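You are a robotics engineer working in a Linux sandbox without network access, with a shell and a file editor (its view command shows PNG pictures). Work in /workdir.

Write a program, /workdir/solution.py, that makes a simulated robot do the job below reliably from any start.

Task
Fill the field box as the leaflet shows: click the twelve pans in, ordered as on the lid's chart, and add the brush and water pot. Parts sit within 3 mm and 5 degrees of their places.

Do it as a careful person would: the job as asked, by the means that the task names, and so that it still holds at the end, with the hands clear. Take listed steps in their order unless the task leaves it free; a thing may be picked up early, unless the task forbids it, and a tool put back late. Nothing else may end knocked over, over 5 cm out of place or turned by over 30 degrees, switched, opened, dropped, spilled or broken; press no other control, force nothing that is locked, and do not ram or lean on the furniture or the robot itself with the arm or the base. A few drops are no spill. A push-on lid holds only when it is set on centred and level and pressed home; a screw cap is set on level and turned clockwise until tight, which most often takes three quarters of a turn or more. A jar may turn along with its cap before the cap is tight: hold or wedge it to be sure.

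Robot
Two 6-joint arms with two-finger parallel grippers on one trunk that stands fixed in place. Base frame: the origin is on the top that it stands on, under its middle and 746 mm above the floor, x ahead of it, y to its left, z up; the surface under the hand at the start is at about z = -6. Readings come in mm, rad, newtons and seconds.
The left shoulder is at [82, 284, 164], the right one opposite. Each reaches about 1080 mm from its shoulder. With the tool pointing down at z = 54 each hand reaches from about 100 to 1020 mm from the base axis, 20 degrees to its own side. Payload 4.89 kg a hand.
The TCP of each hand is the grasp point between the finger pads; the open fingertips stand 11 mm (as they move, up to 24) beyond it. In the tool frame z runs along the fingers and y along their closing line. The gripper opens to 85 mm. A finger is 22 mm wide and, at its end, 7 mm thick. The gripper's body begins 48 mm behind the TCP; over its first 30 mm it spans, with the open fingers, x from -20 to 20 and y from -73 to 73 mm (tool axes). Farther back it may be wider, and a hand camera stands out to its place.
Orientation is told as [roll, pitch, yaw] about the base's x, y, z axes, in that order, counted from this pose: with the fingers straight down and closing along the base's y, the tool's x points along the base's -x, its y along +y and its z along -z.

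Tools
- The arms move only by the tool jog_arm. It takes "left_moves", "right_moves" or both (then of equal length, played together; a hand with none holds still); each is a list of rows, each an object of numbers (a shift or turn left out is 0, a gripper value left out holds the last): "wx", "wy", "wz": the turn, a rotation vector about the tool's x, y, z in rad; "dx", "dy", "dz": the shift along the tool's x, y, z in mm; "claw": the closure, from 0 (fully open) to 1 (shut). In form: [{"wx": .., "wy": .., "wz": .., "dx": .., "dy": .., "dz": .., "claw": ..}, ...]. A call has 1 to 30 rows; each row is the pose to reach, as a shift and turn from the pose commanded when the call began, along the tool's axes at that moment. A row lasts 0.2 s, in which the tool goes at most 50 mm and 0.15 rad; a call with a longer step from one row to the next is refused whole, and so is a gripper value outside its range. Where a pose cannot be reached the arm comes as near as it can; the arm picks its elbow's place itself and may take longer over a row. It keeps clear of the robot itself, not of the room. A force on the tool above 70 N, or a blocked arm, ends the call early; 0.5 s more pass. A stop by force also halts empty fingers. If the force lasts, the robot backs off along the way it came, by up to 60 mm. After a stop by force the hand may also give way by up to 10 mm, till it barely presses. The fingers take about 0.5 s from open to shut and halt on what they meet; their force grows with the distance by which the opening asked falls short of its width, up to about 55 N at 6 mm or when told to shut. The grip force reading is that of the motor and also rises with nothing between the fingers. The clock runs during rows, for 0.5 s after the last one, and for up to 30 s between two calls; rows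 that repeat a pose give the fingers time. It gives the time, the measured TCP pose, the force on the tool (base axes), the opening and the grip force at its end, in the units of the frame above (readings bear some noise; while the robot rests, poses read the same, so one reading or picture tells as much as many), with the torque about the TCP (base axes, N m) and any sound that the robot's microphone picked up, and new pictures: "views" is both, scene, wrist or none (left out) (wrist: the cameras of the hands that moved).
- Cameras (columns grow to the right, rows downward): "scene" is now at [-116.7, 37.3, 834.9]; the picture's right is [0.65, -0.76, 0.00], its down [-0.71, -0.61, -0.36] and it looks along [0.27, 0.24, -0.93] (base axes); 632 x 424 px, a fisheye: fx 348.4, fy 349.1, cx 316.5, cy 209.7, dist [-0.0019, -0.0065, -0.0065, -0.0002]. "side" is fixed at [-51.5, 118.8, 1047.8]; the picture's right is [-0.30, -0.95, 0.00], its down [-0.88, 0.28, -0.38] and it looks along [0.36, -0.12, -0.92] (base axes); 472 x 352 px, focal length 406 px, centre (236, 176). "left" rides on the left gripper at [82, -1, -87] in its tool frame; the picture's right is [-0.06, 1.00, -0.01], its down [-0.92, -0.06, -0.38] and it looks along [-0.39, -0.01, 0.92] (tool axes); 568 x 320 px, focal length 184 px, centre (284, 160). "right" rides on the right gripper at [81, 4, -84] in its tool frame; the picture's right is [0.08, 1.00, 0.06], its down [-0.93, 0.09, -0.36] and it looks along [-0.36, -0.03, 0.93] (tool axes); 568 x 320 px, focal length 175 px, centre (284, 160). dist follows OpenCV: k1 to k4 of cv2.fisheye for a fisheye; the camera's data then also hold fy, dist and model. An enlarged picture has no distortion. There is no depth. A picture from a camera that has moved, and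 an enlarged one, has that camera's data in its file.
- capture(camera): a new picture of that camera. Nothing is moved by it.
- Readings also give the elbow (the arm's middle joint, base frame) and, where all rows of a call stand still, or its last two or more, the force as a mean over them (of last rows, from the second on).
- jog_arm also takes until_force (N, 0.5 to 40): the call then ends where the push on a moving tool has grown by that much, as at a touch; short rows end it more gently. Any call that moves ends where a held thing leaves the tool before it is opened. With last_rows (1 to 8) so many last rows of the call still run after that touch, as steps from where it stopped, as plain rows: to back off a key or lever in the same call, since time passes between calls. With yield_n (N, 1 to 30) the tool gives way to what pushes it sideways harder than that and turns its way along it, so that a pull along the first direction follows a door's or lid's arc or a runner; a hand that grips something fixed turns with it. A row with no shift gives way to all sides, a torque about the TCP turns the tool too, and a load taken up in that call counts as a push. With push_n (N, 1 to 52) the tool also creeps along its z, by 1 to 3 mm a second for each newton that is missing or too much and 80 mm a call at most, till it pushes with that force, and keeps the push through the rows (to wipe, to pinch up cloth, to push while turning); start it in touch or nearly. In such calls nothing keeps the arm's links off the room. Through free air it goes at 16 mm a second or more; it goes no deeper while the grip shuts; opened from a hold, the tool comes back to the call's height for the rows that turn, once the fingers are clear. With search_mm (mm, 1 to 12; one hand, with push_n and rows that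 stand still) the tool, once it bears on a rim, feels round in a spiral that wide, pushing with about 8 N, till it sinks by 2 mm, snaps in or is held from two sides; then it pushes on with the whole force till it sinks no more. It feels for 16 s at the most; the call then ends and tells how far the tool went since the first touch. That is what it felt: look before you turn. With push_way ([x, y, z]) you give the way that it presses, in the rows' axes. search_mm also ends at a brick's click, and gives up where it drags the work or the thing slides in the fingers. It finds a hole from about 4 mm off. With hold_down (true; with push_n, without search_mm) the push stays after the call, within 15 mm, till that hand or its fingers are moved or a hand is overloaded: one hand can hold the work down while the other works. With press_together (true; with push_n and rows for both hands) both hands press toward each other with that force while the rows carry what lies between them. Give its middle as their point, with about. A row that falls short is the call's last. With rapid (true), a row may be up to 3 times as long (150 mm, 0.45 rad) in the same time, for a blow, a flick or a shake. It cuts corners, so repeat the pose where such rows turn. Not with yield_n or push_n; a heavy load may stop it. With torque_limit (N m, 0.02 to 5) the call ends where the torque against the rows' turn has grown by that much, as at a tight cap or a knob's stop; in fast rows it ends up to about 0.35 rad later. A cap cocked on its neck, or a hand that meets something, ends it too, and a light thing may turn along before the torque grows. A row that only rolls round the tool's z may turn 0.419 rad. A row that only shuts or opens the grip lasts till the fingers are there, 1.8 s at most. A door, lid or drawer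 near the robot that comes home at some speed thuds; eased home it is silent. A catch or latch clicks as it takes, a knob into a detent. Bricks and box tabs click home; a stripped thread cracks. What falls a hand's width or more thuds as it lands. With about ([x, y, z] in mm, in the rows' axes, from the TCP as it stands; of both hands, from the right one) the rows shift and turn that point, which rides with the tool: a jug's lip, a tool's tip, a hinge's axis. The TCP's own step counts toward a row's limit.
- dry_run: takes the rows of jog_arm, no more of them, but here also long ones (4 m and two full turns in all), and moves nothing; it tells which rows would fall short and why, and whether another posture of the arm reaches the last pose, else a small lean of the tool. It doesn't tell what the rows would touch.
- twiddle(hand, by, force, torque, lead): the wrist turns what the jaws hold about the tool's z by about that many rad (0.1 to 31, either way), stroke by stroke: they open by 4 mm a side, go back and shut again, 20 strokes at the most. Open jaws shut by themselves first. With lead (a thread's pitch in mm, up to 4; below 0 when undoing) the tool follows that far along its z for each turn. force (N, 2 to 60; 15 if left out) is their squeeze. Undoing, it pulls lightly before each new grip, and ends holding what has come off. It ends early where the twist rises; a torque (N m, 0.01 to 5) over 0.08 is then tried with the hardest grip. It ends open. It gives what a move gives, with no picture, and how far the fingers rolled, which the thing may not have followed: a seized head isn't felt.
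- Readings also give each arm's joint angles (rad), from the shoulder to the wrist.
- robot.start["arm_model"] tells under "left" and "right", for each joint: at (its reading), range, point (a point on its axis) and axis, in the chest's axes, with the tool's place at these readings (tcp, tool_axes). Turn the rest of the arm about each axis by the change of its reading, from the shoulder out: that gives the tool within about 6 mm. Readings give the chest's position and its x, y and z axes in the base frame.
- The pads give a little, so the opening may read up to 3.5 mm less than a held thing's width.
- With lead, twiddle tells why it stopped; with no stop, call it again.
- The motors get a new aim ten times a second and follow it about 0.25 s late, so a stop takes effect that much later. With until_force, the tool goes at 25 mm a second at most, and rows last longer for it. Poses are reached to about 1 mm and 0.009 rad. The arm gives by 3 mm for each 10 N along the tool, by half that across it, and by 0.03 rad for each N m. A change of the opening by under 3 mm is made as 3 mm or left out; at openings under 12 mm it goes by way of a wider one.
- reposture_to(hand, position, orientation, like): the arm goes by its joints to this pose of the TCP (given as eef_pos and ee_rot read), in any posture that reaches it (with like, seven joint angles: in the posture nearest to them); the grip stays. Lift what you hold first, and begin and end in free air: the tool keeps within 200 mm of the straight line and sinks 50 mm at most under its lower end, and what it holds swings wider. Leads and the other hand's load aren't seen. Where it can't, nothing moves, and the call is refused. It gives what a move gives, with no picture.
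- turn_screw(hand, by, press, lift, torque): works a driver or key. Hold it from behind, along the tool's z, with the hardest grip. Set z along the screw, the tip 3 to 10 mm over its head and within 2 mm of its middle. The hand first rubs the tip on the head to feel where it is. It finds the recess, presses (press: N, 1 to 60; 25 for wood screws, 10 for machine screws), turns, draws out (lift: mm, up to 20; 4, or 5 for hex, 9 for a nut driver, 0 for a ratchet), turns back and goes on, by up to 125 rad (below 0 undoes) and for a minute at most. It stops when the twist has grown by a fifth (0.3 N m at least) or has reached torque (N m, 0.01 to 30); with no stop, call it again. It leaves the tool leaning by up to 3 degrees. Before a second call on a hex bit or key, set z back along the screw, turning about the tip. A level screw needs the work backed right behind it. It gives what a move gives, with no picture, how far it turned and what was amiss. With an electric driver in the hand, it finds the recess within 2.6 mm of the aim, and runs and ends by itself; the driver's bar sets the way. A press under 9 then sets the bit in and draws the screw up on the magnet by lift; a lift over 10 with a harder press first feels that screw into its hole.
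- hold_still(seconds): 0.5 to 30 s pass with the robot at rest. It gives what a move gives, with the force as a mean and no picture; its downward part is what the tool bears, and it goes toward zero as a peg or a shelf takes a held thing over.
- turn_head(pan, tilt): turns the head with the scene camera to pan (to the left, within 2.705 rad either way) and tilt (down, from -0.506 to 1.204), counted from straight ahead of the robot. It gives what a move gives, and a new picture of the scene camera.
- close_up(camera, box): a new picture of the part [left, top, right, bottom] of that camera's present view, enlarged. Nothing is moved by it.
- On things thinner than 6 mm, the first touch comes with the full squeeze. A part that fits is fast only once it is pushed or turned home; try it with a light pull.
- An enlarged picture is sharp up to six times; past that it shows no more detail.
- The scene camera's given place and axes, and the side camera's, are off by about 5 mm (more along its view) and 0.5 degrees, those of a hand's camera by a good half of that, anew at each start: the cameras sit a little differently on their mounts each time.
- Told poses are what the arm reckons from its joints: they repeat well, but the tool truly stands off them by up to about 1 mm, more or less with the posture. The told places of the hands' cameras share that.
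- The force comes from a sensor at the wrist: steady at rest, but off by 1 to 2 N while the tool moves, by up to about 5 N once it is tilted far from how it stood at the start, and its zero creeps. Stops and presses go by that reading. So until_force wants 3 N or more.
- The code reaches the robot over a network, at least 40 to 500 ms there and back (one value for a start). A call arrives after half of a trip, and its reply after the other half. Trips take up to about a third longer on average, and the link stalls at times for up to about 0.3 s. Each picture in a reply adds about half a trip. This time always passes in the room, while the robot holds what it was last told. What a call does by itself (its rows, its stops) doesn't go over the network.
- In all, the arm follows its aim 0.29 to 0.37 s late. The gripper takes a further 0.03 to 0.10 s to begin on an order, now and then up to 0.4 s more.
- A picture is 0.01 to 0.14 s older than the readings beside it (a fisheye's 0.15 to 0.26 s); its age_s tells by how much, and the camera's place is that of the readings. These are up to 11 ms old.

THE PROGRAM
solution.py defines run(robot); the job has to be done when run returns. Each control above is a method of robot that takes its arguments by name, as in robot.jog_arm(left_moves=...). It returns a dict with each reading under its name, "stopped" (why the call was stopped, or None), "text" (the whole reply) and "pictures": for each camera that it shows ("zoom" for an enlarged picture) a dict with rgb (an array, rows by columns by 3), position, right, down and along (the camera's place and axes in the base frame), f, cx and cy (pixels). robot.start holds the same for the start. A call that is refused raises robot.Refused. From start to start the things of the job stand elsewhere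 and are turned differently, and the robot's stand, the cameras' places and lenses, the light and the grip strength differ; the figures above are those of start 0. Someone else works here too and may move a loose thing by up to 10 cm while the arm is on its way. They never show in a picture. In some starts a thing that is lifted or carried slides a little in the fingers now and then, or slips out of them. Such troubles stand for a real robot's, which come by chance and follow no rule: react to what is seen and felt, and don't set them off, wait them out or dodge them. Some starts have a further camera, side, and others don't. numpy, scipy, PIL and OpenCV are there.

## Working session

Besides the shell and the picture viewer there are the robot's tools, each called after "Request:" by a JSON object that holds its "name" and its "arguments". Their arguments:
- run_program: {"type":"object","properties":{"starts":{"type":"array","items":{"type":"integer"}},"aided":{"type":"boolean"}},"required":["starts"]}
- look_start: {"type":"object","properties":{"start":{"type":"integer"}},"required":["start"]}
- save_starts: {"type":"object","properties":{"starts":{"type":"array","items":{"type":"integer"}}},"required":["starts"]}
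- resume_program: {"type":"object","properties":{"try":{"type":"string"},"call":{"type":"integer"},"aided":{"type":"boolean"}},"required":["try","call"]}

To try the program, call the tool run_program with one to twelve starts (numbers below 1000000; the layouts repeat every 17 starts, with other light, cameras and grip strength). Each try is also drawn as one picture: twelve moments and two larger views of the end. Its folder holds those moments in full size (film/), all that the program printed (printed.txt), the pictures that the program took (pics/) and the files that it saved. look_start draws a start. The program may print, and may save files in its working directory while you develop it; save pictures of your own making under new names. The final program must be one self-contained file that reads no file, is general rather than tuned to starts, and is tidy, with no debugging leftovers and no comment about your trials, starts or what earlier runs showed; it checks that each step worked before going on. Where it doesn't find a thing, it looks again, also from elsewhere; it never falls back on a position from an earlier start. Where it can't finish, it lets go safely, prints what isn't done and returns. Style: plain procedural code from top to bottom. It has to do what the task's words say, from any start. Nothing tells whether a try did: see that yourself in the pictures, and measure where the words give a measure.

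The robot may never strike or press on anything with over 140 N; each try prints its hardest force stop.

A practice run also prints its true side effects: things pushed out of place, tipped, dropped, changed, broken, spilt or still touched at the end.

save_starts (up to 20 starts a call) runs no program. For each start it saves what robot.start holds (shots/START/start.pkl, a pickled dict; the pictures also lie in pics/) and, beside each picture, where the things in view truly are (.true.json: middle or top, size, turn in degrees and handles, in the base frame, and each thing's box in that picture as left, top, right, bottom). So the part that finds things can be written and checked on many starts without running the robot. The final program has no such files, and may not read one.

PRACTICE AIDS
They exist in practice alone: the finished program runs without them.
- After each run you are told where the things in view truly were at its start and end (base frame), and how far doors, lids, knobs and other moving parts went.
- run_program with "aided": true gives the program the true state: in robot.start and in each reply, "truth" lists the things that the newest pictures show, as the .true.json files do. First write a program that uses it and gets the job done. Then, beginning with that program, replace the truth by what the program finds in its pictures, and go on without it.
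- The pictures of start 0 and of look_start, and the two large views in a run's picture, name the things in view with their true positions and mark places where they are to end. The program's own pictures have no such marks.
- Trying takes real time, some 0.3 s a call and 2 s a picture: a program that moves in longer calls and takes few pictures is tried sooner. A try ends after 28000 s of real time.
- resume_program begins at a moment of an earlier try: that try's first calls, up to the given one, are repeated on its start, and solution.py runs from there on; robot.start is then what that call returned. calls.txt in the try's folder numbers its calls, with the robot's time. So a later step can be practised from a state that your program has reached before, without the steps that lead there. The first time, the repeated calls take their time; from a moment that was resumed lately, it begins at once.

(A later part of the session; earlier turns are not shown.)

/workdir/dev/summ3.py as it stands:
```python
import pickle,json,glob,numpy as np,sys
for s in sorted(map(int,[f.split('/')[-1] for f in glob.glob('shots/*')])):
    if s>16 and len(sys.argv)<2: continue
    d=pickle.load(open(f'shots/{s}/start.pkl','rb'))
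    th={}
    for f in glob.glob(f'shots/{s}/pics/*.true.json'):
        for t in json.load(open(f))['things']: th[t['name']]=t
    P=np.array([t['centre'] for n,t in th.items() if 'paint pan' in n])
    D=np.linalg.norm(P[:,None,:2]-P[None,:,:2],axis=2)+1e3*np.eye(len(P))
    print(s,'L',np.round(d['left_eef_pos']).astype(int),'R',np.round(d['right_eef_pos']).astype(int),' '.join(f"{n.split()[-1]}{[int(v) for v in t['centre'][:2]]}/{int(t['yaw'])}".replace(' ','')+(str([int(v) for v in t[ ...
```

```bash
cd /workdir/dev && cat src/e_find.py src/f_job.py
```

```text
def tiles(job):
    return [np.array([x, y, job.table]) for x in (150, 470) for y in (450, 150, -150, -450)]


def head_views(job):
    for hand in SIDE:
        park(job, hand)
    return [look(job, 'scene', square(tile, 180)) for tile in tiles(job)]


def overviews(job):
    """Gives views of the table, each set with the stretch that it covers: from the head, then from the hands."""
    for _ in range(2):
        yield head_views(job), np.array([310, 0, job.table]), (330, 620)
        for x, y in product((190, 440), (330, 110, -110, -330)):
            hand = 'left' if y > 0 else 'right'
            tile, stand = np.array([x, y, job.table]), np.array([340, 0.75 * y, job.table + 330])
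            if travel(job, hand, level_pose(stand, SIDE[hand] * (2.4 if x < 340 else 0.7)), WIDE):
                yield [look(job, hand, square(tile, 170))], tile, (200, 200)


def map_room(job, views):
    """Notes the leaflet, the table's ends and the clear stretches of its top."""
    for point, angle, _ in spot_leaflet(views, job.table):
        slope = [[190 * up, y, 265 * up] for up in np.linspace(0, 1, 23) for y in range(-210, 211, 15)]
        job.leaflet = placed(level_pose(point, angle), slope)
    for side in SIDE.values():
        for point, angle, _ in spot_table_edge(views, job.table, side):
            job.ends[side] = point, side * turn_z(angle)[:, 1]
    plan = plan_of(views, np.array([300, 0, job.table]), (220, 460), 3.0)
    contrast = cv2.morphologyEx(np.log(plan.rgb + 25), cv2.MORPH_GRADIENT, np.ones((2, 2), np.uint8)).max(-1)
    job.clutter = plan.points[contrast > 0.12]


def forget(job, thing):
    job.things = [other for other in job.things if other is not thing]


def is_loose(job, view, kind, pose):
    """Rules out what is printed on the leaflet, what is off the table and the parts that are in place."""
    sight = np.linspace(pose[:3], view.origin, 100)
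    return (cdist(sight, job.leaflet).min() > 12
            and all((point - pose[:3]) @ outward > 0 for point, outward in job.ends.values())
            and all(apart(pose, place_of(job, part)) > 9 for part in job.parts if part.done and part.kind == kind))


def notice(job, views, centre, half, kinds):
    """Adds the loose things in the views to those that are known, and gives them."""
    seen = []
    for kind in kinds:
        for pose in FINDS[kind](views, centre, half, job.box[4]):
            view = best_view(views, pose[:3])
            if is_loose(job, view, kind, pose) and all(apart(pose, other.pose) > 12 for other in seen):
                seen.append(SimpleNamespace(kind=kind, pose=pose, gaps=colour_gaps(job, view, pose)))
    job.things = seen + [old for old in job.things
                         if all(old.kind != new.kind or apart(old.pose, new.pose) > 20 for new in seen)]
    return seen


def match(job, part):
    """The known thing that belongs in this place. The pans are shared out among all the empty seats at once."""
    things = [thing for thing in job.things if thing.kind == part.kind]
    if part.kind != 'pan' or not things:
        return next(iter(things), None)
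    empty = [other.seat for other in job.parts if other.kind == 'pan' and not other.done]
    gaps = np.array([thing.gaps[empty] for thing in things])
    for row, column in zip(*linear_sum_assignment(np.minimum(gaps, 0.5) ** 2)):
        if empty[column] == part.seat and gaps[row, column] < 0.4:
            return things[row]
    return None


def search(job, part, outlook):
    """Looks round till the part is found; for a pan, if possible, till all pans are, so that none is mistaken."""
    def complete():
        alike = [other for other in job.parts if other.kind == part.kind and not other.done]
        return all(match(job, other) for other in alike)

    if not complete():
        for views, centre, half in outlook:
            if views[0].camera == 'scene':
                map_room(job, views)
                follow_box(job, views)
            notice(job, views, centre, half, SHAPES)
            if complete():
                break
    if not match(job, part):
        raise RuntimeError(f'the {part.name} is nowhere to be seen')
    return match(job, part)


def follow_box(job, views, reach=130):
    """Takes up the box's new pose if the views show that it was moved; tells whether they show it."""
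    angles = job.box[3] + np.radians(np.arange(-44, 45, 2))
    spot = spot_box(views, job.box[:3], (reach + 200, reach + 200), angles, job.box[4:])
    if spot:
        job.box = np.r_[spot[0], spot[1], job.box[4]]
    return spot is not None


def sight_box(job, hand, facing, height, opening=None):
    """Goes over the box and measures it, following it if it was moved; gives the view of it, or None."""
    slack = [9, 9, 0.3, 0.1, 0] if hand in job.fix else [9, 9, 0, 0.1, 0.05]
    if hand in job.gauge:
        job.box[[2, 4]] = job.gauge[hand]
    for _ in range(3):
        middle = level_pose(job.box[:3], job.box[3] + facing)
        stand = chained(middle, level_pose([12 + 26 * abs(np.sin(facing)), 0, height], 0))
        if not travel(job, hand, stand, opening):
            return None
        view = look(job, hand, in_box(job.box, rectangle(100, 75, 2, 0)[0]))
        values, hits = fit_box([view], job.box, slack)
        if hits < 10 and follow_box(job, [view], 0):
            values, hits = fit_box([view], job.box, slack)
        if hits >= 10 and apart(values, middle) < 20:
            job.box = np.r_[values[:2], job.box[2], values[3:5]]
            return view
        if travel(job, hand, raised(stand, 230 - height)):
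            follow_box(job, [look(job, hand, square(job.box[:3], 300))])
    return None


def calibrate(job, hand):
    """Finds how the hand's camera sits, from three views of the box and a touch on its plate, and reads the chart."""
    views, boxes = [], []
    for facing, height in ((np.pi / 2, 230), (0, 100), (np.pi, 100)):
        views.append(sight_box(job, hand, facing, height, WIDE))
        boxes.append(job.box)
        if not views[-1]:
            return False
    box = (boxes[1] + boxes[2]) / 2
    guess = np.r_[box, (box - boxes[1])[:3] @ views[1].axes, 0, 0, 0]
    values, hits = fit_box(views, guess, [9, 9, 9, 0.1, 0.05, 4, 4, 4, 0.01, 0.01, 0.01])
    if hits < 20 or np.linalg.norm(values[5:8]) > 15:
        return False
    job.box = values[:5]
    chart = look(job, hand, in_box(job.box, rectangle(85, 60, 2, 0)[0] + [0, 130, 0]))
    job.chart[hand] = read_chart([corrected(chart, values[5:])], job.box)
    plate = raised(level_pose(in_box(job.box, [-12, 0, -1]), job.box[3] + np.pi), fingertip(0))
    shift(job, hand, raised(plate, 35), 0)
    error = lower(job, hand, raised(plate, -15), 2) - 15
    shift(job, hand, raised(plate, HOVER))
    if abs(error) > 12:
        return False
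    job.box[2] += error
    job.fix[hand] = values[5:] + np.r_[error * views[0].axes[2], 0, 0, 0]
    job.gauge[hand] = job.box[[2, 4]]
    job.table = job.box[2] - 6 * job.box[4]
    return True


def find_box(job):
    for views, centre, half in overviews(job):
        if views[0].camera == 'scene':
            map_room(job, views)
        spot = spot_box(views, centre, half, np.radians(np.arange(-180, 180, 3)), (0.94, 1.0, 1.06))
        if spot:
            job.box = np.r_[spot[0], spot[1], spot[3]]
            return
    raise RuntimeError('the box is nowhere to be seen')


def set_up(job):
    """Clears the view, finds the box, brings the three cameras into agreement on it and takes stock."""
    for hand in sorted(SIDE, key=lambda hand: -SIDE[hand] * job.aim[hand][1]):
        move(job, hand, [np.r_[job.aim[hand][:2], 350, job.aim[hand][3:]]], WIDE, settle=0)
    for hand in sorted(SIDE, key=lambda hand: SIDE[hand] * job.aim[hand][1]):
        move(job, hand, [rest_pose(hand)])
    job.lens['scene'] = as_view(job.robot.turn_head(pan=0, tilt=1.15)['pictures']['scene'])
    for _ in range(4):
        find_box(job)
        if all(hand in job.fix or calibrate(job, hand) for hand in SIDE):
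            break
    else:
        raise RuntimeError('the box could not be measured')
    views = head_views(job)
    spot = spot_box(views, job.box[:3], (220, 220), job.box[3:4], job.box[4:])
    if spot and apart(spot[0], job.box) < 30:
        job.fix['scene'] = np.r_[(job.box[:3] - spot[0]) @ views[0].axes, 0, 0, 0]
        views = [corrected(view, job.fix['scene']) for view in views]
    map_room(job, views)
    follow_box(job, views)
    job.chart['scene'] = read_chart(views, job.box)
    notice(job, views, np.array([310, 0, job.table]), (330, 620), SHAPES)


def width_of(job, hand):
    return job.reading[hand + '_width']


def grip_on(job, part, thing, hand, turn, lean):
    """One way to take the thing. It is direct if the thing can go into the box as it is then held."""
    shape, s = SHAPES[thing.kind], job.box[4]
    crosswise = thing.kind == 'pan' and abs(np.sin(turn)) > 0.5
    width = s * (np.ptp(shape.ends) if crosswise else shape.width)
    direct = not crosswise and not lean
    along = part.off_centre * (SIDE[hand] if thing.kind == 'pan' else np.cos(turn)) if direct else -13 * lean
    depth = shape.grip_depth * s - 9 * abs(lean)
    tips = chained(chained(thing.pose, level_pose([0, 0, 0], turn)), np.array([along, 0, -depth, 0, lean, 0]))
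    pose = chained(tips, level_pose([0, 0, fingertip(width)], 0))
    return SimpleNamespace(hand=hand, pose=pose, width=width, direct=direct, lean=lean, key=(hand, turn, lean))


def approach(job, part, thing):
    """Chooses the best grip within reach and takes the open hand above it."""
    points = obstacles(job, thing)

    def cost(grip):
        room = min(arm_gap(job, grip.hand, raised(grip.pose, up), points) for up in (0, HOVER))
        swing = abs(unwound(job, grip.hand, grip.pose)[5] - job.aim[grip.hand][5])
        return (3 * (not grip.direct) + 3 * abs(grip.lean) + 0.1 * swing + 0.5 * (job.busy != grip.hand)
                + max(-SIDE[grip.hand] * thing.pose[1], 0) / 50 + 0.5 * max(5 - room, 0)
                + 2 * max(1.5 - finger_gap(grip.pose, grip.width + 10, points), 0) + 4 * part.failed.count(grip.key))

    turns = np.linspace(0, 2 * np.pi, SHAPES[thing.kind].grip_turns, endpoint=False)
    grips = [grip_on(job, part, thing, *choice) for choice in product(SIDE, turns, (0, 0.3, -0.3, 0.6, -0.6))]
    for grip in sorted(grips, key=cost):
        if travel(job, grip.hand, raised(grip.pose, HOVER), WIDE, grip.pose):
            return grip
    raise RuntimeError(f'the {part.name} is out of reach')


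def inspect(job, hand, thing):
    """Measures the thing under the hand from two sides; gives None if it is not there."""
    above, views = job.aim[hand], []
    half = 110 if thing.kind == 'brush' else 70
    for aside in (-45, 45):
        if travel(job, hand, chained(above, level_pose([0, aside * SIDE[hand] * np.sign(np.cos(above[5])), 0], 0))):
            views.append(look(job, hand, thing.pose[:3] + circle(half)))
            break
    shift(job, hand, above)
    views.append(look(job, hand, thing.pose[:3] + circle(half)))
    forget(job, thing)
    seen = notice(job, views[-1:], np.r_[thing.pose[:2], job.table], (half, half), [thing.kind])
    nearest = min(seen, key=lambda other: apart(other.pose, thing.pose), default=None)
    if not nearest or apart(nearest.pose, thing.pose) > 30:
        return None
    nearest.pose, quality = FITS[thing.kind](views, nearest.pose, [5, 5, 10, 0.3 * (thing.kind == 'pan'), 0.3, 0.2], job.box[4])
    if thing.kind == 'pan' and np.hypot(*nearest.pose[3:5]) < 0.13:
        nearest.pose[3:5] = 0
    if quality > 0.55:
        return nearest
    forget(job, nearest)
    return None


def pick_up(job, part, thing):
    """Looks at the thing closely and lifts it; tells whether it is in the hand."""
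    thing = inspect(job, approach(job, part, thing).hand, thing)
    if not thing or match(job, part) is not thing:
        return False
    grip = approach(job, part, thing)
    hand = grip.hand
    shift(job, hand, raised(grip.pose, 35), grip.width + 10)
    short = lower(job, hand, grip.pose, 4)
    if short < 2:
        shift(job, hand, raised(grip.pose, short + 0.5 if job.reading['stopped'] else 0), 0)
    if short >= 2 or abs(width_of(job, hand) - grip.width) > 3:
        part.failed.append(grip.key)
        let_go(job, hand, grip.width + 10)
        return False
    job.held = SimpleNamespace(thing=thing, grip=grip, pose=chained(inverse(measured(job, hand)), thing.pose))
    forget(job, thing)
    shift(job, hand, raised(grip.pose, HOVER), step=20, settle=0)
    return still_held(job)


def still_held(job):
    if job.held and width_of(job, job.held.grip.hand) < 4:
        job.held = None
    return job.held is not None


def let_go(job, hand, opening):
    shift(job, hand, job.aim[hand], opening)
    job.held = None
    shift(job, hand, raised(job.aim[hand], HOVER), step=15, settle=0)


def measure_held(job):
    """Looks how the thing sits in the fingers; tells whether it could be made out."""
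    hand, kind = job.held.grip.hand, job.held.thing.kind
    tool = measured(job, hand)
    guess = chained(tool, job.held.pose)
    view = look(job, hand, guess[:3] + circle(25 - SHAPES[kind].ends[0]))
    slack = [4, 4, 6, 0.02, 0.3, 0.05]
    pose, quality = FITS[kind]([view], guess, slack, job.box[4])
    if quality > 0.55:
        job.held.pose = chained(inverse(tool), pose)
    return quality > 0.55


def tool_for(job, pose):
    """The tool's pose that puts the held thing at this pose, or at one that looks the same."""
    hand, kind = job.held.grip.hand, job.held.thing.kind
    turns = np.linspace(0, 2 * np.pi, {'pan': 2, 'brush': 1, 'pot': 72}[kind], endpoint=False)
    tools = [chained(chained(pose, level_pose([0, 0, 0], turn)), inverse(job.held.pose)) for turn in turns]
    return max(tools, key=lambda tool: SIDE[hand] * np.cos(tool[5] - pose[5]))


def set_down(job):
    """Puts the held thing on a clear spot within easy reach."""
    hand, thing = job.held.grip.hand, job.held.thing
    points = np.vstack([obstacles(job), job.clutter])[:, :2]
    height = job.table + SHAPES[thing.kind].height * job.box[4]
    spots = [level_pose([x, SIDE[hand] * y, height], yaw) for x in range(180, 421, 20) for y in range(-200, 301, 20)
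             for yaw in ((0, -np.pi / 2) if thing.kind == 'brush' else (-np.pi / 2,))]

    def cost(spot):
        room = cdist(outline_of(job, thing.kind, spot)[::4, :2], points).min()
        return -min(room, 35) + 0.02 * apart(spot, np.array([330, SIDE[hand] * 150]))

    for spot in sorted(spots, key=cost)[:30]:
        goal = tool_for(job, spot)
        if travel(job, hand, raised(goal, HOVER), onward=goal) and lower(job, hand, raised(goal, -6), 3) < 22:
            thing.pose = chained(measured(job, hand), job.held.pose)
            job.things.insert(0, thing)
            let_go(job, hand, width_of(job, hand) + 10)
        if not still_held(job):
            return
        shift(job, hand, np.r_[job.aim[hand][:2], goal[2] + HOVER, job.aim[hand][3:]])
    raise RuntimeError('there is no clear spot to set a part down')


def press_home(job, part, goal):
    """Lowers the part into its place and presses, a pan till it clicks; tells whether it is home."""
    hand = job.held.grip.hand
    job.heard = ''
    if not shift(job, hand, raised(goal, 16)):
        return False
    unloaded = job.reading[hand + '_wrist_force'][2]
    lower(job, hand, raised(goal, -4), 1.5)
    for _ in range(14):
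        height = measured(job, hand)[2] - goal[2]
        force = job.reading[hand + '_wrist_force'][2] - unloaded
        home = 'snap' in job.heard if part.kind == 'pan' else height < 2
        if home or not still_held(job) or force > (52 if part.kind == 'pan' and height < 2 else 15):
            break
        shift(job, hand, raised(job.aim[hand], -2), settle=0)
    shift(job, hand, np.r_[job.aim[hand][:2], goal[2] + height, job.aim[hand][3:]], settle=0)
    return home


def put_in(job, part):
    """Carries the held part to its place and seats it, or else sets it down to be taken anew."""
    hand = job.held.grip.hand
    for _ in range(2 if job.held.grip.direct else 0):
        goal = tool_for(job, place_of(job, part))
        height = goal[2] - job.box[2] + HOVER - 5
        if not (sight_box(job, hand, goal[5] - job.box[3], height) and still_held(job) and measure_held(job)):
            break
        goal = tool_for(job, place_of(job, part))
        tips = goal[2] - fingertip(job.held.grip.width) - 11 * abs(goal[4])
        if abs(goal[3:5]).max() > 0.15 or tips < job.box[2] + 3.3:
            break
        if shift(job, hand, raised(goal, 35), settle=0) and press_home(job, part, goal):
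            let_go(job, hand, width_of(job, hand) + 6)
            return True
        shift(job, hand, np.r_[job.aim[hand][:2], goal[2] + HOVER, job.aim[hand][3:]], step=15)
        if not still_held(job):
            break
    if still_held(job):
        set_down(job)
    return False


def check(job, hand, parts):
    """Looks whether these parts sit in their places."""
    if not sight_box(job, hand, np.pi * (hand == 'right'), 100, WIDE):
        raise RuntimeError('the box is not to be seen any more')
    for part in parts:
        place = place_of(job, part)
        view = look(job, hand, place[:3] + circle(25 - SHAPES[part.kind].ends[0]))
        pose, quality = FITS[part.kind]([view], place, [3, 3, 0.5, 0.02, 0.05, 0.1], job.box[4])
        miss = chained(inverse(place), pose)
        part.done = quality > 0.55 and np.linalg.norm(miss[:3]) < 2.5 and np.linalg.norm(miss[3:]) < 0.08


def fill_in(job, part):
    outlook = overviews(job)
    for _ in range(12):
        if pick_up(job, part, search(job, part, outlook)) and put_in(job, part):
            check(job, job.busy, [part])
        if part.done:
            return
    raise RuntimeError(f'the {part.name} would not go in')


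def list_parts():
    """The parts in the leaflet's order, each with its place in the box."""
    parts = [dict(kind='pan', name=f'pan {column + 1} of the {"back" if row > 0 else "front"} row', seat=seat,
                  place=[(column - 2.5) * 23.6, 30.2 * row, 11], off_centre=OFF_CENTRE[column])
             for seat, (row, column) in enumerate(SEATS)]
    parts.append(dict(kind='brush', name='brush', place=[-20.2, 0, 12.7], off_centre=8))
    parts.append(dict(kind='pot', name='water pot', place=[114.7, 0, 33], off_centre=0))
    return [SimpleNamespace(done=False, failed=[], **part) for part in parts]


def begin(robot):
    job = SimpleNamespace(robot=robot, reading=robot.start, heard='', parts=list_parts(), things=[], held=None,
                          busy=None, box=None, table=0.0, leaflet=np.full((1, 3), 1e6), clutter=None, ends={},
                          aim={}, shoulder={}, lens={}, fix={}, gauge={}, chart={})
    for hand in SIDE:
        job.aim[hand] = measured(job, hand)
        job.shoulder[hand] = np.add(robot.start['chest position'], robot.start['arm_model'][hand]['point'][0])
        view = as_view(robot.start['pictures'].get(hand) or robot.capture(camera=hand)['pictures'][hand])
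        axes = tool_axes(job.aim[hand])
        view.origin, view.axes = axes.T @ (view.origin - job.aim[hand][:3]), axes.T @ view.axes
        job.lens[hand] = view
    return job


def run(robot):
    job = begin(robot)
    try:
        set_up(job)
        for part in job.parts:
            fill_in(job, part)
        check(job, job.busy, job.parts)
    except (RuntimeError, robot.Refused) as trouble:
        print('Stopped:', trouble)
    for hand in SIDE:
        park(job, hand)
    missing = [part.name for part in job.parts if not part.done]
    print('Not in place: ' + ', '.join(missing) if missing else 'The field box is filled.')
```

```bash
cd /workdir/dev && cat debug.py build.sh ed.py lg.sh data.py pv.py e5.py
```

```text
import time as _time, pickle as _pickle
np.set_printoptions(suppress=True, precision=2, linewidth=250, floatmode='maxprec')
_LOG = open('log.txt', 'w'); _T = {}; _J = []; _N = [0]; _PICS = [0]
def _log(*a): print(_N[0], *a, file=_LOG, flush=True)
def _f(v):
    if isinstance(v, np.ndarray): return '[' + ' '.join(f'{x:.1f}' if i < 3 else f'{x:.3f}' for i, x in enumerate(v.ravel()[:11])) + ']'
    if isinstance(v, (float, np.floating)): return f'{v:.2f}'
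    if isinstance(v, (tuple, list)): return '(' + ', '.join(map(_f, v)) + ')'
    if isinstance(v, SimpleNamespace):
        d = vars(v)
        if 'robot' in d: return ''
        if 'rgb' in d: return f"view{d.get('call', '')}"
        if 'name' in d: return v.name
        if 'gaps' in d: return f'{v.kind}{_f(v.pose)}' + (f'#{v.gaps.argmin()}:{v.gaps.min():.2f}/{np.sort(v.gaps)[1]:.2f}' if v.kind == 'pan' else '') + _err(v.kind, v.pose)
        if 'key' in d: return f'grip{_f(v.key)} {v.direct}'
    return str(v)[:30]
def _err(kind, pose):
    c = placed(pose, _J[0].box[4] * np.array({'pan': [0, 0, -5.2], 'brush': [20.2, 0, 0], 'pot': [0, 0, -17]}[kind]))
    ts = [t for n, t in _T.items() if n.endswith(kind)]
    if not ts: return ''
    t = min(ts, key=lambda t: np.linalg.norm(c - t['centre']))
    return f" ERR {t['name'][:6]} {_f(c - t['centre'])} {np.degrees(wrap(pose[5] - np.radians(t['yaw']), np.pi if kind == 'pan' else 2 * np.pi)):.0f} tilt {t['tilt']}"
def _wrap(name, before=False, extra=None):
    fn = globals()[name]
    def g(*a, **k):
        if before: _log('>', name, *map(_f, a))
        t = _time.process_time(); r = fn(*a, **k); t = _time.process_time() - t
        _log(name, *map(_f, a), '->', _f(r), extra(a, r) if extra else '', f'({t:.1f}s)' if t > 2 and not before else '')
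        return r
    globals()[name] = g
for _n in 'approach inspect press_home lower'.split(): _wrap(_n)
for _n in 'fill_in set_down put_in pick_up'.split(): _wrap(_n, _n in ('fill_in', 'set_down'))
for _n in 'sight_box follow_box find_box'.split(): _wrap(_n, extra=lambda a, r: _f(a[0].box))
_wrap('calibrate', extra=lambda a, r: _f(a[0].box) + _f(a[0].fix.get(a[1])))
_wrap('map_room', extra=lambda a, r: _f(a[0].leaflet[14:15]) + _f(list(a[0].ends.values())) + str(len(a[0].clutter)))
_wrap('check', extra=lambda a, r: str([p.done for p in a[2]]).replace('np.', ''))
_wrap('measure_held', extra=lambda a, r: _f(a[0].held.pose))
_notice = notice
def notice(job, views, *a):
    r = _notice(job, views, *a); _log('notice', _f(views[:1]), len(r), *['\n      ' + _f(t) for t in r]); return r
for _k in FITS:
    def _g(views, guess, slack, s, k=_k, fn=FITS[_k]):
        r = fn(views, guess, slack, s); _log('   fit', k, _f(views), 'moved', _f(chained(inverse(guess), r[0])), 'q', _f(r[1]), _err(k, r[0])); return r
    FITS[_k] = _g
_look = look
def look(job, cam, pts):
    v = _look(job, cam, pts); v.call = _N[0]; _VIEWS[v.call] = (_PICS[0], {k: x for k, x in vars(v).items() if k != 'rgb'}, None if job.box is None else job.box.copy(), job.table); _PICS[0] += 1; return v
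_VIEWS = {}
_begin = begin
def begin(robot):
    job = _begin(robot); _J.append(job)
    class Spy:
        def __getattr__(s, n):
            def f(**k):
                _N[0] += 1; r = getattr(robot, n)(**k)
                for t in r.get('truth', []): _T[t['name']] = t
                h = 'left' if 'left_moves' in k else 'right'
                if n == 'dry_run' and 'fall short' in r['text']: _log('   dry', r['text'][27:90].replace('\n', ' '))
                if n == 'jog_arm':
                    F = r[h + '_wrist_force']
                    if r['stopped'] or r.get('heard') or np.linalg.norm(F) > 4:
                        _log('   jog', h, r[h + '_eef_pos'], F, r[h + '_width'], str(r.get('heard') or '').upper(), 'touch' if 'as much as' in str(r['stopped']) else 'STOP ' + r['stopped'][:130] if r['stopped'] else '')
                return r
            return f
    job.robot = Spy(); return job
_run = run
def run(robot):
    try: _run(robot)
    finally: _pickle.dump(_VIEWS, open('views.pkl', 'wb'))

_COLLECT = True
_still = still_held
def still_held(job):
    held = job.held; r = _still(job)
    if held and not r:
        _log('LOST', held.thing.kind, _f(measured(job, held.grip.hand)), 'from', _f(held.thing.pose), 'boxXY', _f((measured(job, held.grip.hand)[:3] - job.box[:3]) @ turn_z(job.box[3])))
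    return r
_fill = fill_in
_NAMES = dict(zip([(r, c) for r in (1, -1) for c in range(6)], 'primrose,marigold,vermilion,magenta,violet,cobalt,turquoise,leaf green,buff,sepia,slate,lamp black'.split(',')))
def _true(part): return _T.get({'brush': 'travel brush', 'pot': 'steel water pot'}.get(part.kind) or _NAMES[SEATS[part.seat]] + ' paint pan')
if _COLLECT:
    _put = put_in
    def put_in(job, part):
        n = len(job.things); r = _put(job, part)
        if not r and len(job.things) == n:
            V = head_views(job); t = _true(part); c = np.array(t['centre'])
            _log('LANDED', t, 'boxXY', _f((c - job.box[:3]) @ turn_z(job.box[3])), _f(V[:1]))
            if part.kind != 'brush' and t['tilt'] > 10:
                h = 'left' if c[1] > 0 else 'right'
                for dy in (-45, 0):
                    if travel(job, h, level_pose(c + [0, dy * SIDE[h], 78], 0), WIDE): _log('CLOSE', _f(look(job, h, c + circle(70))))
                raise KeyError
        return r
    def fill_in(job, part):
        try: _fill(job, part)
        except KeyError: print('skipped', part.name); job.parts = [p for p in job.parts if p is not part]
cd /workdir/dev; if [ "$1" = final ]; then cat src/*.py > ../solution.py; else cat src/*.py debug.py > ../solution.py; fi; python3 -m py_compile ../solution.py; wc -l ../solution.py
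import glob
def rep(old,new,count=1):
    hits=[f for f in glob.glob('/workdir/dev/src/*.py') if old in open(f).read()]
    assert len(hits)==1,(len(hits),old)
    s=open(hits[0]).read(); assert count==0 or s.count(old)==count,(s.count(old),old)
    open(hits[0],'w').write(s.replace(old,new))
def fn(name,new):
    import re
    for f in glob.glob('/workdir/dev/src/*.py'):
        s=open(f).read(); m=re.search(r'^def '+name+r'\(.*?(?=\n\n\n|\n?\Z)',s,flags=re.S|re.M)
        if m:
            open(f,'w').write(s[:m.start()]+new.strip('\n')+s[m.end():] if new.strip() else s[:m.start()-3]+s[m.end():] if m.start()>3 else s[:m.start()]+s[m.end()+3:]); return
    raise KeyError(name)
# lg.sh run from to
awk -v a=$2 -v b=$3 '/^[0-9]/{n=$1} n>=a && n<=b' /workdir/runs/$1/log.txt | grep -v '^      ' | grep -v ' dry ' | grep -v 'map_room' | sed 's/(view[0-9]*, view[0-9]*, view.*view[0-9]*)/(scene)/; s/ of the / /; s/ row//; s/0\.000/0/g; s/^\([0-9]* approach\).*->/\1/; s/^\([0-9]* inspect\).*->/\1/; s/  */ /g' | cut -c1-${4:-150}
import pickle,glob,re,numpy as np,sys,cv2
np.set_printoptions(suppress=True,linewidth=200,precision=2)
for f in sorted(glob.glob('/workdir/dev/src/*.py')): exec(compile(open(f).read(),f,'exec'))
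def sets(only=None):
    fs=sorted(glob.glob('/workdir/runs/*/D.pkl'),key=lambda f:int(re.search(r'start(\d+)',f)[1]))
    for f in fs:
        n=int(re.search(r'start(\d+)',f)[1])
        if only and n not in only: continue
        P=pickle.load(open(f,'rb'))['pics']
        for v in P.values(): v.rgb=v.rgb.astype(np.float32)
        yield n,P
def save(name,ims,cols):
    H=max(i.shape[0] for i in ims);W=max(i.shape[1] for i in ims);rows=-(-len(ims)//cols)
    M=np.zeros((rows*H,cols*W,3),np.uint8)
    for k,i in enumerate(ims):
        i=np.clip(np.nan_to_num(i),0,255).astype(np.uint8)
        M[k//cols*H:k//cols*H+i.shape[0],k%cols*W:k%cols*W+i.shape[1]]=i if i.ndim==3 else i[...,None]
    cv2.imwrite('/workdir/dev/'+name,M[...,::-1])
import json
def load(path):
    d=json.load(open(path.replace('.png','.json'))); d['rgb']=cv2.imread(path)[...,::-1]; return as_view(d)
def runview(run,call):
    d=glob.glob(f'/workdir/runs/{run}')[0]; i,cam,box,table=pickle.load(open(d+'/views.pkl','rb'))[call]
    f=sorted(glob.glob(d+'/pics/*zoom.png'),key=lambda f:int(f.split('/')[-1].split('_')[0]))[i]
    return SimpleNamespace(**cam,rgb=cv2.imread(f)[...,::-1].astype(np.float32),box=box,table=table,file=f)
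from data import *
# pv.py run cols call...
save('a.png',[cv2.putText(runview(*(c.split(':')[0],int(c.split(':')[1])) if ':' in c else (sys.argv[1],int(c))).rgb.astype(np.uint8).copy(),c,(3,12),0,.45,(255,255,0),1) for c in sys.argv[3:]],int(sys.argv[2]))

def run(robot):
    job=begin(robot); h='right'; job.aim[h][5]=1.488; f0=np.array([0.1,-0.3,0.0])
    for i in range(13):
        f=np.array(job.reading[h+'_wrist_force'])-f0
        if f[2]>60 or job.heard: break
        g=job.aim[h]+np.r_[f[:2]/6,-2.2,0,0,0]
        shift(job,h,g,settle=0); r=job.reading
        print(r[h+'_eef_pos'],r[h+'_ee_rot'],r[h+'_wrist_force'],r[h+'_ft_torque'],np.round(job.aim[h][:3],1),job.heard)
```

```bash
cd /workdir && ls runs | tail -30 && sh dev/lg.sh 017_start0 0 130 170
```

```text
007_start0
007_start17
007_start34
008_start0
009_start1
010_start10
010_start11
010_start12
010_start13
010_start2
010_start3
010_start4
010_start5
010_start6
010_start7
010_start8
010_start9
011_start0
012_start0
013_start0
014_start0
015_start0
016_start0
017_start0
017_start1
017_start2
017_start3
017_start4
017_start5
018_start3
13 find_box -> None [294.0 90.0 0.0 -1.728 0.940] (12.4s)
16 sight_box left 1.57 230 85 -> view16 [296.0 87.9 0.0 -1.749 0.925] 
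19 sight_box left 0 100 85 -> view19 [293.9 89.8 0.0 -1.750 0.921] 
23 sight_box left 3.14 100 85 -> view23 [297.0 89.0 0.0 -1.749 0.920] 
26 jog left [297.4, 100.4, 22.8] [0.5, -0.1, 1.5] 0.0 touch
26 lower left [297.5 100.5 6.3 0 0 1.394] 2 -> 16.48 
27 calibrate left -> True [295.5 89.5 -0.7 -1.748 0.933][1.8 0.6 -2.0 0.003 -0.001 -0.001] 
32 sight_box right 1.57 230 85 -> view32 [292.5 92.3 -0.7 -1.749 0.936] 
35 sight_box right 0 100 85 -> view35 [297.8 91.8 -0.7 -1.749 0.938] 
39 sight_box right 3.14 100 85 -> view39 [293.1 86.9 -0.7 -1.748 0.940] 
42 jog right [298.2, 102.3, 23.1] [0.0, -0.1, 1.3] 0.0 touch
42 lower right [297.4 100.4 8.9 0 0 1.396] 2 -> 14.19 
43 calibrate right -> True [295.4 89.4 -0.4 -1.745 0.932][-1.5 2.3 2.3 -0.001 -0.002 -0.004] 
54 follow_box (scene) -> True [295.4 89.4 -0.4 -1.745 0.932] 
54 notice (view47) 15 
54 > fill_in pan 1 back
78 approach grip(right, 1.57, -0.30) False 
83 notice (view83) 1 
83 fit pan (view81, view83) moved [-0.0 1.3 -1.4 -0.031 -0.018 0.006] q 0.99 ERR primro [0.4 0.7 0.2] -0 tilt 0
83 inspect pan[188.3 -318.4 4.0 0 0 1.814]#0:0.09/0.25 ERR primro [0.3 0.6 0.2] -0 tilt 0 
97 approach grip(right, 1.57, -0.30) False 
99 lower right [191.5 -317.6 25.0 0 -0.300 -2.898] 4 -> -0.54 
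101 pick_up pan 1 back pan[187.0 -315.2 7.0 0 0 1.807]#0:0.06/0.26 ERR primro [-1.0 3.8 -51.9] -0 tilt 0 -> True 
101 > set_down 
106 jog right [184.2, -41.1, 24.8] [0.2, -0.7, 1.2] 18.0 touch
106 lower right [183.1 -40.3 18.3 -0.003 -0.297 3.141] 3 -> 6.50 
108 set_down -> None 
108 put_in pan 1 back -> False 
110 approach grip(right, 0.00, 0) True 
115 notice (view115) 1 
115 fit pan (view113, view115) moved [1.5 -0.0 -3.3 0.008 0.067 0.002] q 1.00 ERR primro [-0.6 0.1 -1.4] -0 tilt 0
115 inspect pan[180.4 -40.5 2.5 0 0 1.568]#0:0.08/0.25 ERR primro [-0.6 0.5 -1.4] -0 tilt 0 
117 approach grip(right, 0.00, 0) True 
119 lower right [180.4 -36.5 21.3 0 0 1.568] 4 -> -0.42 
121 pick_up pan 1 back pan[181.1 -40.7 4.2 -0.002 -0.002 1.567]#0:0.09/0.25 ERR primro [0.1 0.3 -54.6] -0 tilt 0 -> True 
124 sight_box right 3.14 78.99 -> view124 [295.4 89.3 -0.4 -1.746 0.932] 
125 fit pan (view125) moved [-1.0 -0.6 1.4 -0 0.001 -0.005] q 1.00 ERR primro [-0.1 -1.0 -0.5] -0 tilt 0
125 measure_held -> True [-4.9 0.1 -17.3 -0 0.005 0.001] 
128 jog right [334.7, 142.6, 28.0] [0.1, 0.4, 1.3] 28.0 touch
128 lower right [333.6 143.2 23.2 0 -0.005 1.395] 1.50 -> 4.76 
129 jog right [334.8, 142.7, 27.9] [0.0, -0.4, 5.2] 28.0 
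130 jog right [334.8, 143.0, 27.6] [-1.1, -1.7, 9.6] 28.0 
```

```bash
cd /workdir && cat dev/press.py && ls runs/017_start0 && head -c 1500 runs/017_start0/calls.txt && ls runs/017_start0/film
```

```text
import re,sys,glob
for f in sorted(glob.glob('/workdir/runs/'+sys.argv[1]+'/log.txt')):
    print(f.split('/')[-2]); J=[]; out=[]
    for l in open(f):
        m=re.match(r'(\d+)    jog (\w+) (\[.*?\]) (\[.*?\]) (\S+) (.*)',l)
        if m: J.append((m[2],eval(m[3]),eval(m[4]),m[6]))
        if 'measure_held' in l: J=[]
        m=re.match(r'(\d+) press_home  (.*?) \[(.*?)\] -> (\w+)',l)
        if m and J:
            g=list(map(float,m[3].split()))
            out.append(f"{m[1]} {m[2].replace('pan ','').replace(' of the ','')[:2]}{J[0][0][0].upper()} xy{J[0][1][0]-g[0]:.1f},{J[0][1][1]-g[1]:.1f} h{J[0][1][2]-g[2]:.1f}>{J[-1][1][2]-g[2]:.1f} F{max(j[2][2] for j in J):.0f}{'' if m[4]=='True' else ' FAIL'}")
    print('   '+' | '.join(out))
calls.txt
film
film.png
log.txt
pics
printed.txt
solution.py
views.pkl
1 1.4 s jog_arm
2 3.1 s jog_arm
3 6.5 s jog_arm
4 9.1 s jog_arm
5 11.0 s turn_head
6 11.8 s close_up
7 12.6 s close_up
8 13.3 s close_up
9 14.1 s close_up
10 14.8 s close_up
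11 15.6 s close_up
12 16.4 s close_up
13 17.1 s close_up
14 30.2 s dry_run
15 34.4 s jog_arm
16 34.8 s close_up
17 35.6 s dry_run
18 40.8 s jog_arm
19 41.4 s close_up
20 42.1 s dry_run
21 47.7 s jog_arm
22 50.3 s jog_arm
23 50.7 s close_up
24 51.5 s close_up
25 54.0 s jog_arm
26 59.0 s jog_arm
27 61.2 s jog_arm
28 61.8 s dry_run
29 66.5 s jog_arm
30 67.0 s dry_run
31 72.3 s jog_arm
32 72.8 s close_up
33 73.6 s dry_run
34 78.8 s jog_arm
35 79.3 s close_up
36 80.2 s dry_run
37 85.9 s jog_arm
38 88.5 s jog_arm
39 89.0 s close_up
40 89.8 s close_up
41 92.4 s jog_arm
42 97.6 s jog_arm
43 99.8 s jog_arm
44 100.5 s dry_run
45 106.1 s jog_arm
46 107.9 s jog_arm
47 108.5 s close_up
48 109.2 s close_up
49 110.0 s close_up
50 110.8 s close_up
51 111.7 s close_up
52 112.4 s close_up
53 113.1 s close_up
54 114.0 s close_up
55 126.9 s dry_run
56 127.4 s dry_run
57 128.0 s dry_run
58 128.5 s dry_run
59 129.0 s dry_run
60 129.6 s dry_run
61 130.2 s dry_run
62 130.6 s dry_run
63 131.3 s dry_run
64 131.9 s dry_run
65 132.4 s dry_run
66 132.9 s dry_run
67 133.4 s dry_run
68 134.0 s dry_run
69 134.5 s dry_run
70 135.1 s dry_run
71 135.6 s dry_run
72 136.2 s dry_run
73 136.7 s dry_run
74 137.3 s dry_run
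75 137.8 s dry_run
76 138.3 s dry_run
77 143.9 s jog_arm
78 147.1 s jog_arm
79 147.6 s dry_run
80 150.2 s jog_arm
81 150.7 s00_0s.png
01_41s.png
02_92s.png
03_144s.png
04_206s.png
05_289s.png
06_452s.png
07_625s.png
08_774s.png
09_909s.png
10_1121s.png
11_1275s.png
```

View /workdir/runs/017_start0/film.png

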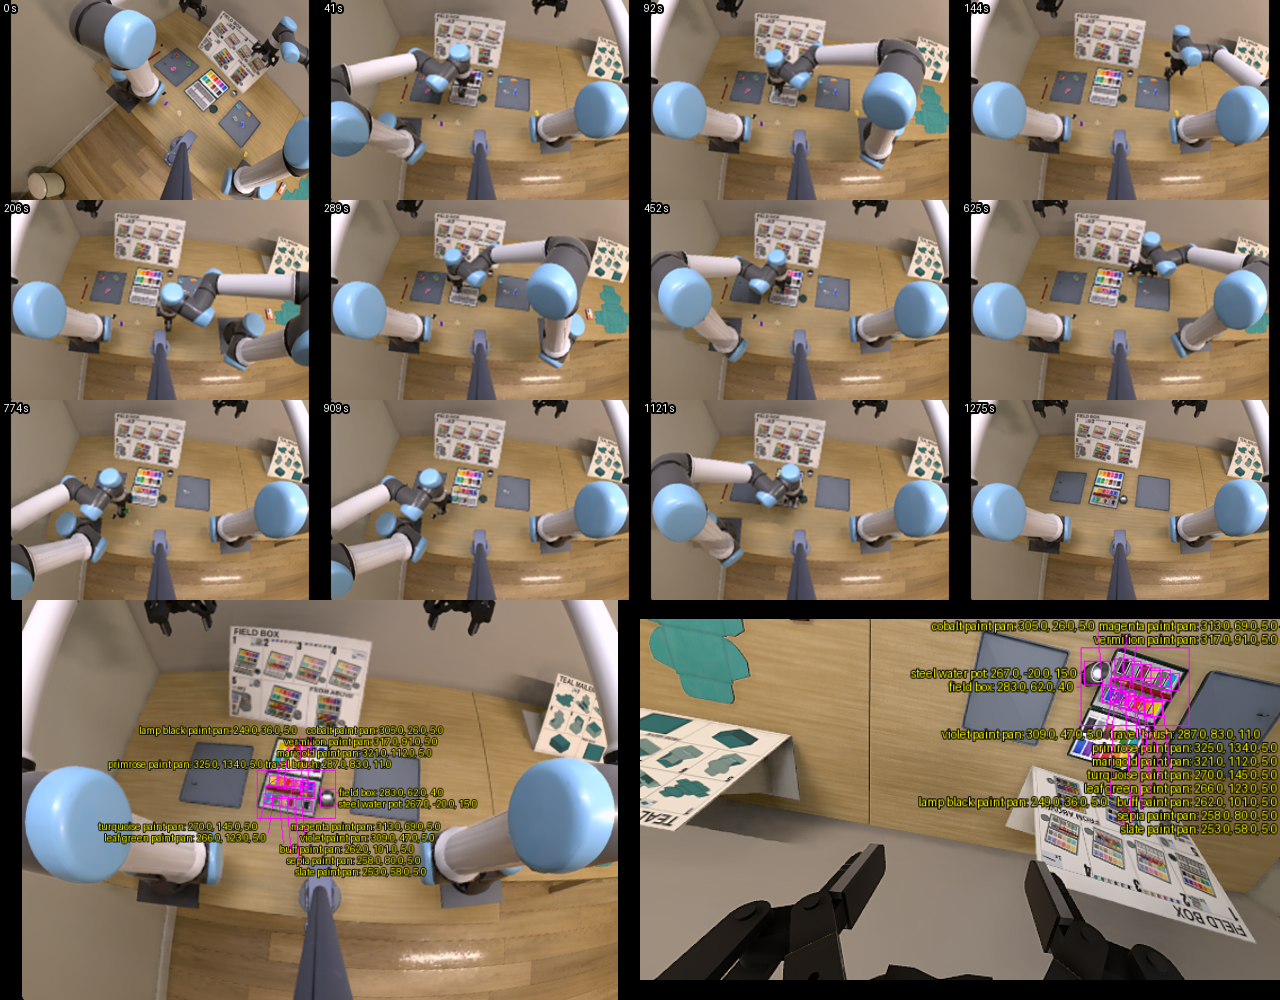

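```bash
cd /workdir && python3 dev/press.py '017*' | cut -c1-900; sh dev/lg.sh 017_start2 0 90 150; cat runs/017_start*/printed.txt
```

```text
017_start0
   132 1bR xy1.1,-0.6 h0.8>-0.1 F12 | 162 2bR xy0.7,-1.3 h1.2>0.1 F14 | 218 4bL xy0.1,0.6 h2.2>1.0 F16 | 247 3bL xy0.1,0.7 h4.4>3.2 F9 | 318 5bL xy-0.2,0.8 h2.4>1.1 F10 | 352 6bR xy-0.6,-1.4 h1.6>0.2 F19 | 381 1fR xy0.7,0.1 h1.2>0.1 F8 | 457 2fL xy-0.7,0.2 h2.5>0.8 F10 | 486 4fL xy-1.2,0.2 h2.0>0.7 F11 | 535 3fL xy-0.9,0.7 h0.9>0.9 F-1 | 566 5fR xy-1.6,-1.2 h1.6>0.6 F8 | 653 6fL xy-1.5,-0.5 h2.0>1.0 F10 | 680 brL xy-1.5,-0.7 h-1.6>-1.6 F2 | 715 waR xy-1.7,-1.9 h5.1>1.7 F18
017_start1
   75 1bR xy-0.4,-0.2 h0.3>0.3 F-2 | 102 2bR xy0.2,-0.4 h0.4>0.4 F-1 | 147 4bR xy0.5,-0.5 h0.6>0.6 F-1 | 174 3bR xy0.7,0.0 h-0.1>-0.1 F1 | 245 5bL xy-1.1,-0.1 h1.0>1.0 F-1 | 272 6bL xy-1.0,-0.5 h1.2>1.2 F0 | 348 1fR xy0.3,-0.5 h0.6>0.6 F-2 | 378 2fL xy0.7,-0.6 h1.0>1.0 F-1 | 407 4fR xy1.1,-0.3 h0.6>0.6 F2 | 434 3fR xy1.4,-0.4 h0.5>0.5 F-1 | 485 5fL xy-0.3,-0.5 h1.4>1.4 F-1 | 512 6fL xy-0.1,-0.5 h1.2>1.2 F2
017_start2
   
017_start3
   84 1bR xy-0.3,0.0 h1.8>0.4 F48 | 122 2bR xy-0.2,-0.4 h1.7>1.4 F56 FAIL | 141 2bR xy0.1,-0.2 h1.4>0.2 F47 | 180 4bL xy-0.4,-1.3 h1.1>-0.1 F51 | 222 3bR xy-0.9,1.2 h3.7>1.5 F54 FAIL | 243 3bR xy-1.3,1.1 h3.5>1.7 F57 FAIL | 282 3bR xy-1.2,-0.2 h3.2>1.6 F56 FAIL | 302 3bR xy-1.2,-0.1 h1.7>1.5 F56 FAIL | 341 3bR xy-0.7,0.0 h3.3>1.3 F55 FAIL | 361 3bR xy-0.7,0.7 h1.9>1.7 F55 FAIL | 399 3bR xy-0.3,0.9 h1.6>1.3 F56 FAIL | 419 3bR xy-0.4,0.5 h2.0>1.7 F55 FAIL | 457 3bR xy-0.8,0.8 h1.9>0.3 F53 | 498 5bL xy-1.2,0.1 h1.1>-0.1 F55 | 537 6bR xy-0.2,-0.1 h1.5>1.1 F53 FAIL | 556 6bR xy0.0,0.1 h3.0>0.3 F46 | 589 1fL xy0.2,0.3 h1.1>-0.3 F20 | 655 2fR xy-0.3,1.5 h4.9>4.7 F17 FAIL | 675 2fR xy-0.1,-0.3 h1.6>1.2 F56 FAIL | 713 2fR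 xy0.5,-0.2 h1.4>1.1 F56 FAIL | 733 2fR xy0.3,-0.4 h2.1>1.8 F55 FAIL | 771 2fR xy0.3,-0.5 h1.7>1.3 F56 FAIL | 791 2fR xy0.4,-0.4 h1.7>1.3 F56 FAIL | 829 2fR xy0.4,-0.6 h1.7>1.4 F
017_start4
   143 1bL xy-1.5,0.5 h1.3>0.1 F26 | 256 2bL xy0.6,-0.2 h1.9>0.8 F24
017_start5
   
13 find_box -> None [296.0 -88.0 0.0 -1.571 0.940] (12.4s)
16 sight_box left 1.57 230 85 -> view16 [296.2 -91.6 0.0 -1.562 0.855] 
19 sight_box left 0 100 85 -> view19 [295.4 -96.1 0.0 -1.563 0.855] 
23 sight_box left 3.14 100 85 -> view23 [292.0 -92.2 0.0 -1.561 0.855] 
26 jog left [294.1, -84.2, 24.6] [0.3, -0.5, 1.5] 0.0 touch
26 lower left [293.6 -83.7 8.2 0 0 1.582] 2 -> 16.44 
27 calibrate left -> True [293.7 -94.0 1.1 -1.559 0.855][-1.1 -0.4 -1.8 0.005 -0.002 -0.004] 
32 sight_box right 1.57 230 85 -> view32 [294.3 -97.3 1.1 -1.567 0.864] 
35 sight_box right 0 100 85 -> view35 [295.8 -104.6 1.1 -1.567 0.770] 
39 sight_box right 3.14 100 85 -> view39 [301.4 -103.5 1.1 -1.567 0.772] 
42 jog right [298.8, -92.4, 24.4] [-0.4, 0.2, 1.4] 0.0 touch
42 lower right [298.5 -92.9 12.3 0 0 1.572] 2 -> 12.11 
43 calibrate right -> True [298.5 -101.9 0.8 -1.570 0.756][1.7 -3.3 2.9 -0.001 0.003 0.004] 
53 follow_box (scene) -> True [298.5 -101.9 0.8 -1.570 0.756] 
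53 notice (view46) 3 
53 > fill_in pan 1 back
61 follow_box (scene) -> True [298.5 -101.9 0.8 -1.570 0.756] 
61 notice (view54) 3 
65 notice (view65) 1 
68 notice (view68) 1 
75 notice (view75) 0
78 notice (view78) 0
84 notice (view84) 1 
87 notice (view87) 1 
The field box is filled.
Stopped: the brush would not go in
Not in place: brush, water pot
Stopped: the pan 1 of the back row is nowhere to be seen
Not in place: pan 1 of the back row, pan 2 of the back row, pan 4 of the back row, pan 3 of the back row, pan 5 of the back row, pan 6 of the back row, pan 1 of the front row, pan 2 of the front row, pan 4 of the front row, pan 3 of the front row, pan 5 of the front row, pan 6 of the front row, brush, water pot
Stopped: the pan 2 of the front row would not go in
Not in place: pan 2 of the front row, pan 4 of the front row, pan 3 of the front row, pan 5 of the front row, pan 6 of the front row, brush, water pot
Stopped: the pan 4 of the back row would not go in
Not in place: pan 4 of the back row, pan 3 of the back row, pan 5 of the back row, pan 6 of the back row, pan 1 of the front row, pan 2 of the front row, pan 4 of the front row, pan 3 of the front row, pan 5 of the front row, pan 6 of the front row, brush, water pot
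Stopped: the pan 1 of the back row is nowhere to be seen
Not in place: pan 1 of the back row, pan 2 of the back row, pan 4 of the back row, pan 3 of the back row, pan 5 of the back row, pan 6 of the back row, pan 1 of the front row, pan 2 of the front row, pan 4 of the front row, pan 3 of the front row, pan 5 of the front row, pan 6 of the front row, brush, water pot
```

```bash
cd /workdir && sh dev/lg.sh 017_start5 0 56 150; sh dev/lg.sh 017_start4 0 100 150; cd dev; python3 summ3.py | head -30 | cut -c1-200; python3 pv.py 017_start2 3 16 19 35 017_start5:16 017_start5:19 017_start5:35
```

```text
13 find_box -> None [242.0 136.0 0.0 -1.518 1.000] (12.4s)
16 follow_box (view16) 0 -> True [250.0 136.0 0.0 -1.518 1.000] 
16 sight_box left 1.57 230 85 -> view16 [250.2 136.1 0.0 -1.488 1.009] 
19 sight_box left 0 100 85 -> view19 [246.6 132.8 0.0 -1.488 0.994] 
23 sight_box left 3.14 100 85 -> view23 [245.4 138.3 0.0 -1.488 0.995] 
26 jog left [245.2, 148.2, 20.9] [0.3, -0.2, 0.9] 0.0 touch
26 lower left [244.9 147.9 3.0 0 0 1.655] 2 -> 17.89 
27 calibrate left -> True [245.9 135.6 -2.5 -1.486 1.029][-1.0 -3.0 -5.8 0.001 0.002 -0.001] 
32 sight_box right 1.57 230 85 -> view32 [242.4 138.8 -2.5 -1.490 1.038] 
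35 sight_box right 0 100 85 -> view35 [248.8 138.6 -2.5 -1.490 1.043] 
39 sight_box right 3.14 100 85 -> view39 [253.9 134.9 -2.5 -1.493 1.031] 
39 calibrate right -> False [253.9 134.9 -2.5 -1.493 1.031]None 
49 find_box -> None [244.0 136.0 -8.7 -1.518 1.060] (13.1s)
52 sight_box right 1.57 230 85 -> view52 [243.1 138.8 -8.7 -1.489 1.059] 
55 sight_box right 0 100 85 -> view55 [243.5 126.7 -8.7 -1.490 0.966] 
13 find_box -> None [286.0 -54.0 0.0 -1.361 1.060] (12.6s)
16 sight_box left 1.57 230 85 -> view16 [286.3 -55.6 0.0 -1.348 1.043] 
19 sight_box left 0 100 85 -> view19 [283.8 -60.9 0.0 -1.350 1.055] 
23 follow_box (view23) 0 -> True [281.8 -52.9 0.0 -1.350 1.055] 
23 sight_box left 3.14 100 85 -> view23 [282.1 -53.4 0.0 -1.348 1.055] 
26 jog left [280.7, -45.0, 28.5] [0.2, 0.1, 0.7] 0.0 touch
26 lower left [280.1 -45.1 11.3 0 0 1.801] 2 -> 17.19 
27 calibrate left -> True [282.9 -57.2 5.1 -1.341 1.031][0.6 0.4 -2.0 0.009 -0 -0.008] 
32 sight_box right 1.57 230 85 -> view32 [282.4 -55.2 5.1 -1.344 1.032] 
35 sight_box right 0 100 85 -> view35 [284.5 -55.0 5.1 -1.344 1.032] 
39 sight_box right 3.14 100 85 -> view39 [282.7 -57.9 5.1 -1.344 1.034] 
42 jog right [280.8, -43.8, 33.7] [-0.1, -0.6, 1.0] 0.0 touch
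42 lower right [280.9 -44.4 13.0 0 0 1.795] 2 -> 20.69 
43 calibrate right -> True [283.6 -56.5 10.3 -1.347 1.033][-0.8 4.0 -4.2 0.004 -0.004 0.002] 
53 follow_box (scene) -> True [237.6 -38.5 10.3 -1.452 1.033] 
53 notice (view46) 15 
53 > fill_in pan 1 back
56 approach grip(right, 0.00, 0) True 
61 notice (view61) 1 
61 fit pan (view59, view61) moved [0.5 -0.0 -1.2 0.004 0.050 -0.001] q 1.00 ERR primro [0.8 0.3 4.9] -0 tilt 0
61 inspect pan[462.9 -154.5 15.2 0 0 1.395]#0:0.08/0.21 ERR primro [0.9 0.5 4.9] -0 tilt 0 
63 approach grip(right, 0.00, 0) True 
65 lower right [463.6 -150.5 33.3 0 0 1.395] 4 -> 0.42 
68 pick_up pan 1 back pan[460.3 -152.2 16.9 0 0 1.403]#0:0.04/0.24 ERR primro [10.3 -0.2 6.6] 0 tilt 0 -> False 
71 approach grip(right, 3.14, 0) True 
76 notice (view76) 1 
76 fit pan (view74, view76) moved [-0.8 0.1 -1.2 -0.002 -0.041 0.003] q 0.99 ERR primro [0.4 -0.0 4.9] 0 tilt 0
76 inspect pan[450.4 -152.2 15.3 0 0 1.396]#0:0.11/0.22 ERR primro [0.4 -0.2 4.9] 0 tilt 0 
78 approach grip(right, 3.14, 0) True 
80 lower right [449.7 -156.2 33.3 0 0 -1.745] 4 -> 0.19 
83 pick_up pan 1 back pan[462.9 -154.5 15.2 0 0 1.395]#0:0.08/0.21 ERR primro [17.9 -4.5 4.9] -0 tilt 0 -> False 
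85 approach grip(right, 4.71, 0) False 
90 notice (view90) 1 
90 fit pan (view88, view90) moved [-0.0 -0.4 -1.2 0.021 -0.021 -0.002] q 1.00 ERR primro [0.7 -0.2 4.2] -0 tilt 0
90 inspect pan[445.8 -150.4 14.6 0 0 1.395]#0:0.07/0.23 ERR primro [0.8 -0.4 4.2] -0 tilt 0 
92 approach grip(right, 4.71, 0) False 
94 lower right [445.8 -150.4 33.4 0 0 -0.176] 4 -> 0.14 
97 pick_up pan 1 back pan[450.4 -152.2 15.3 0 0 1.396]#0:0.11/0.22 ERR primro [4.4 -7.2 4.9] 0 tilt 0 -> False 
100 approach grip(right, 1.57, 0) False 
```

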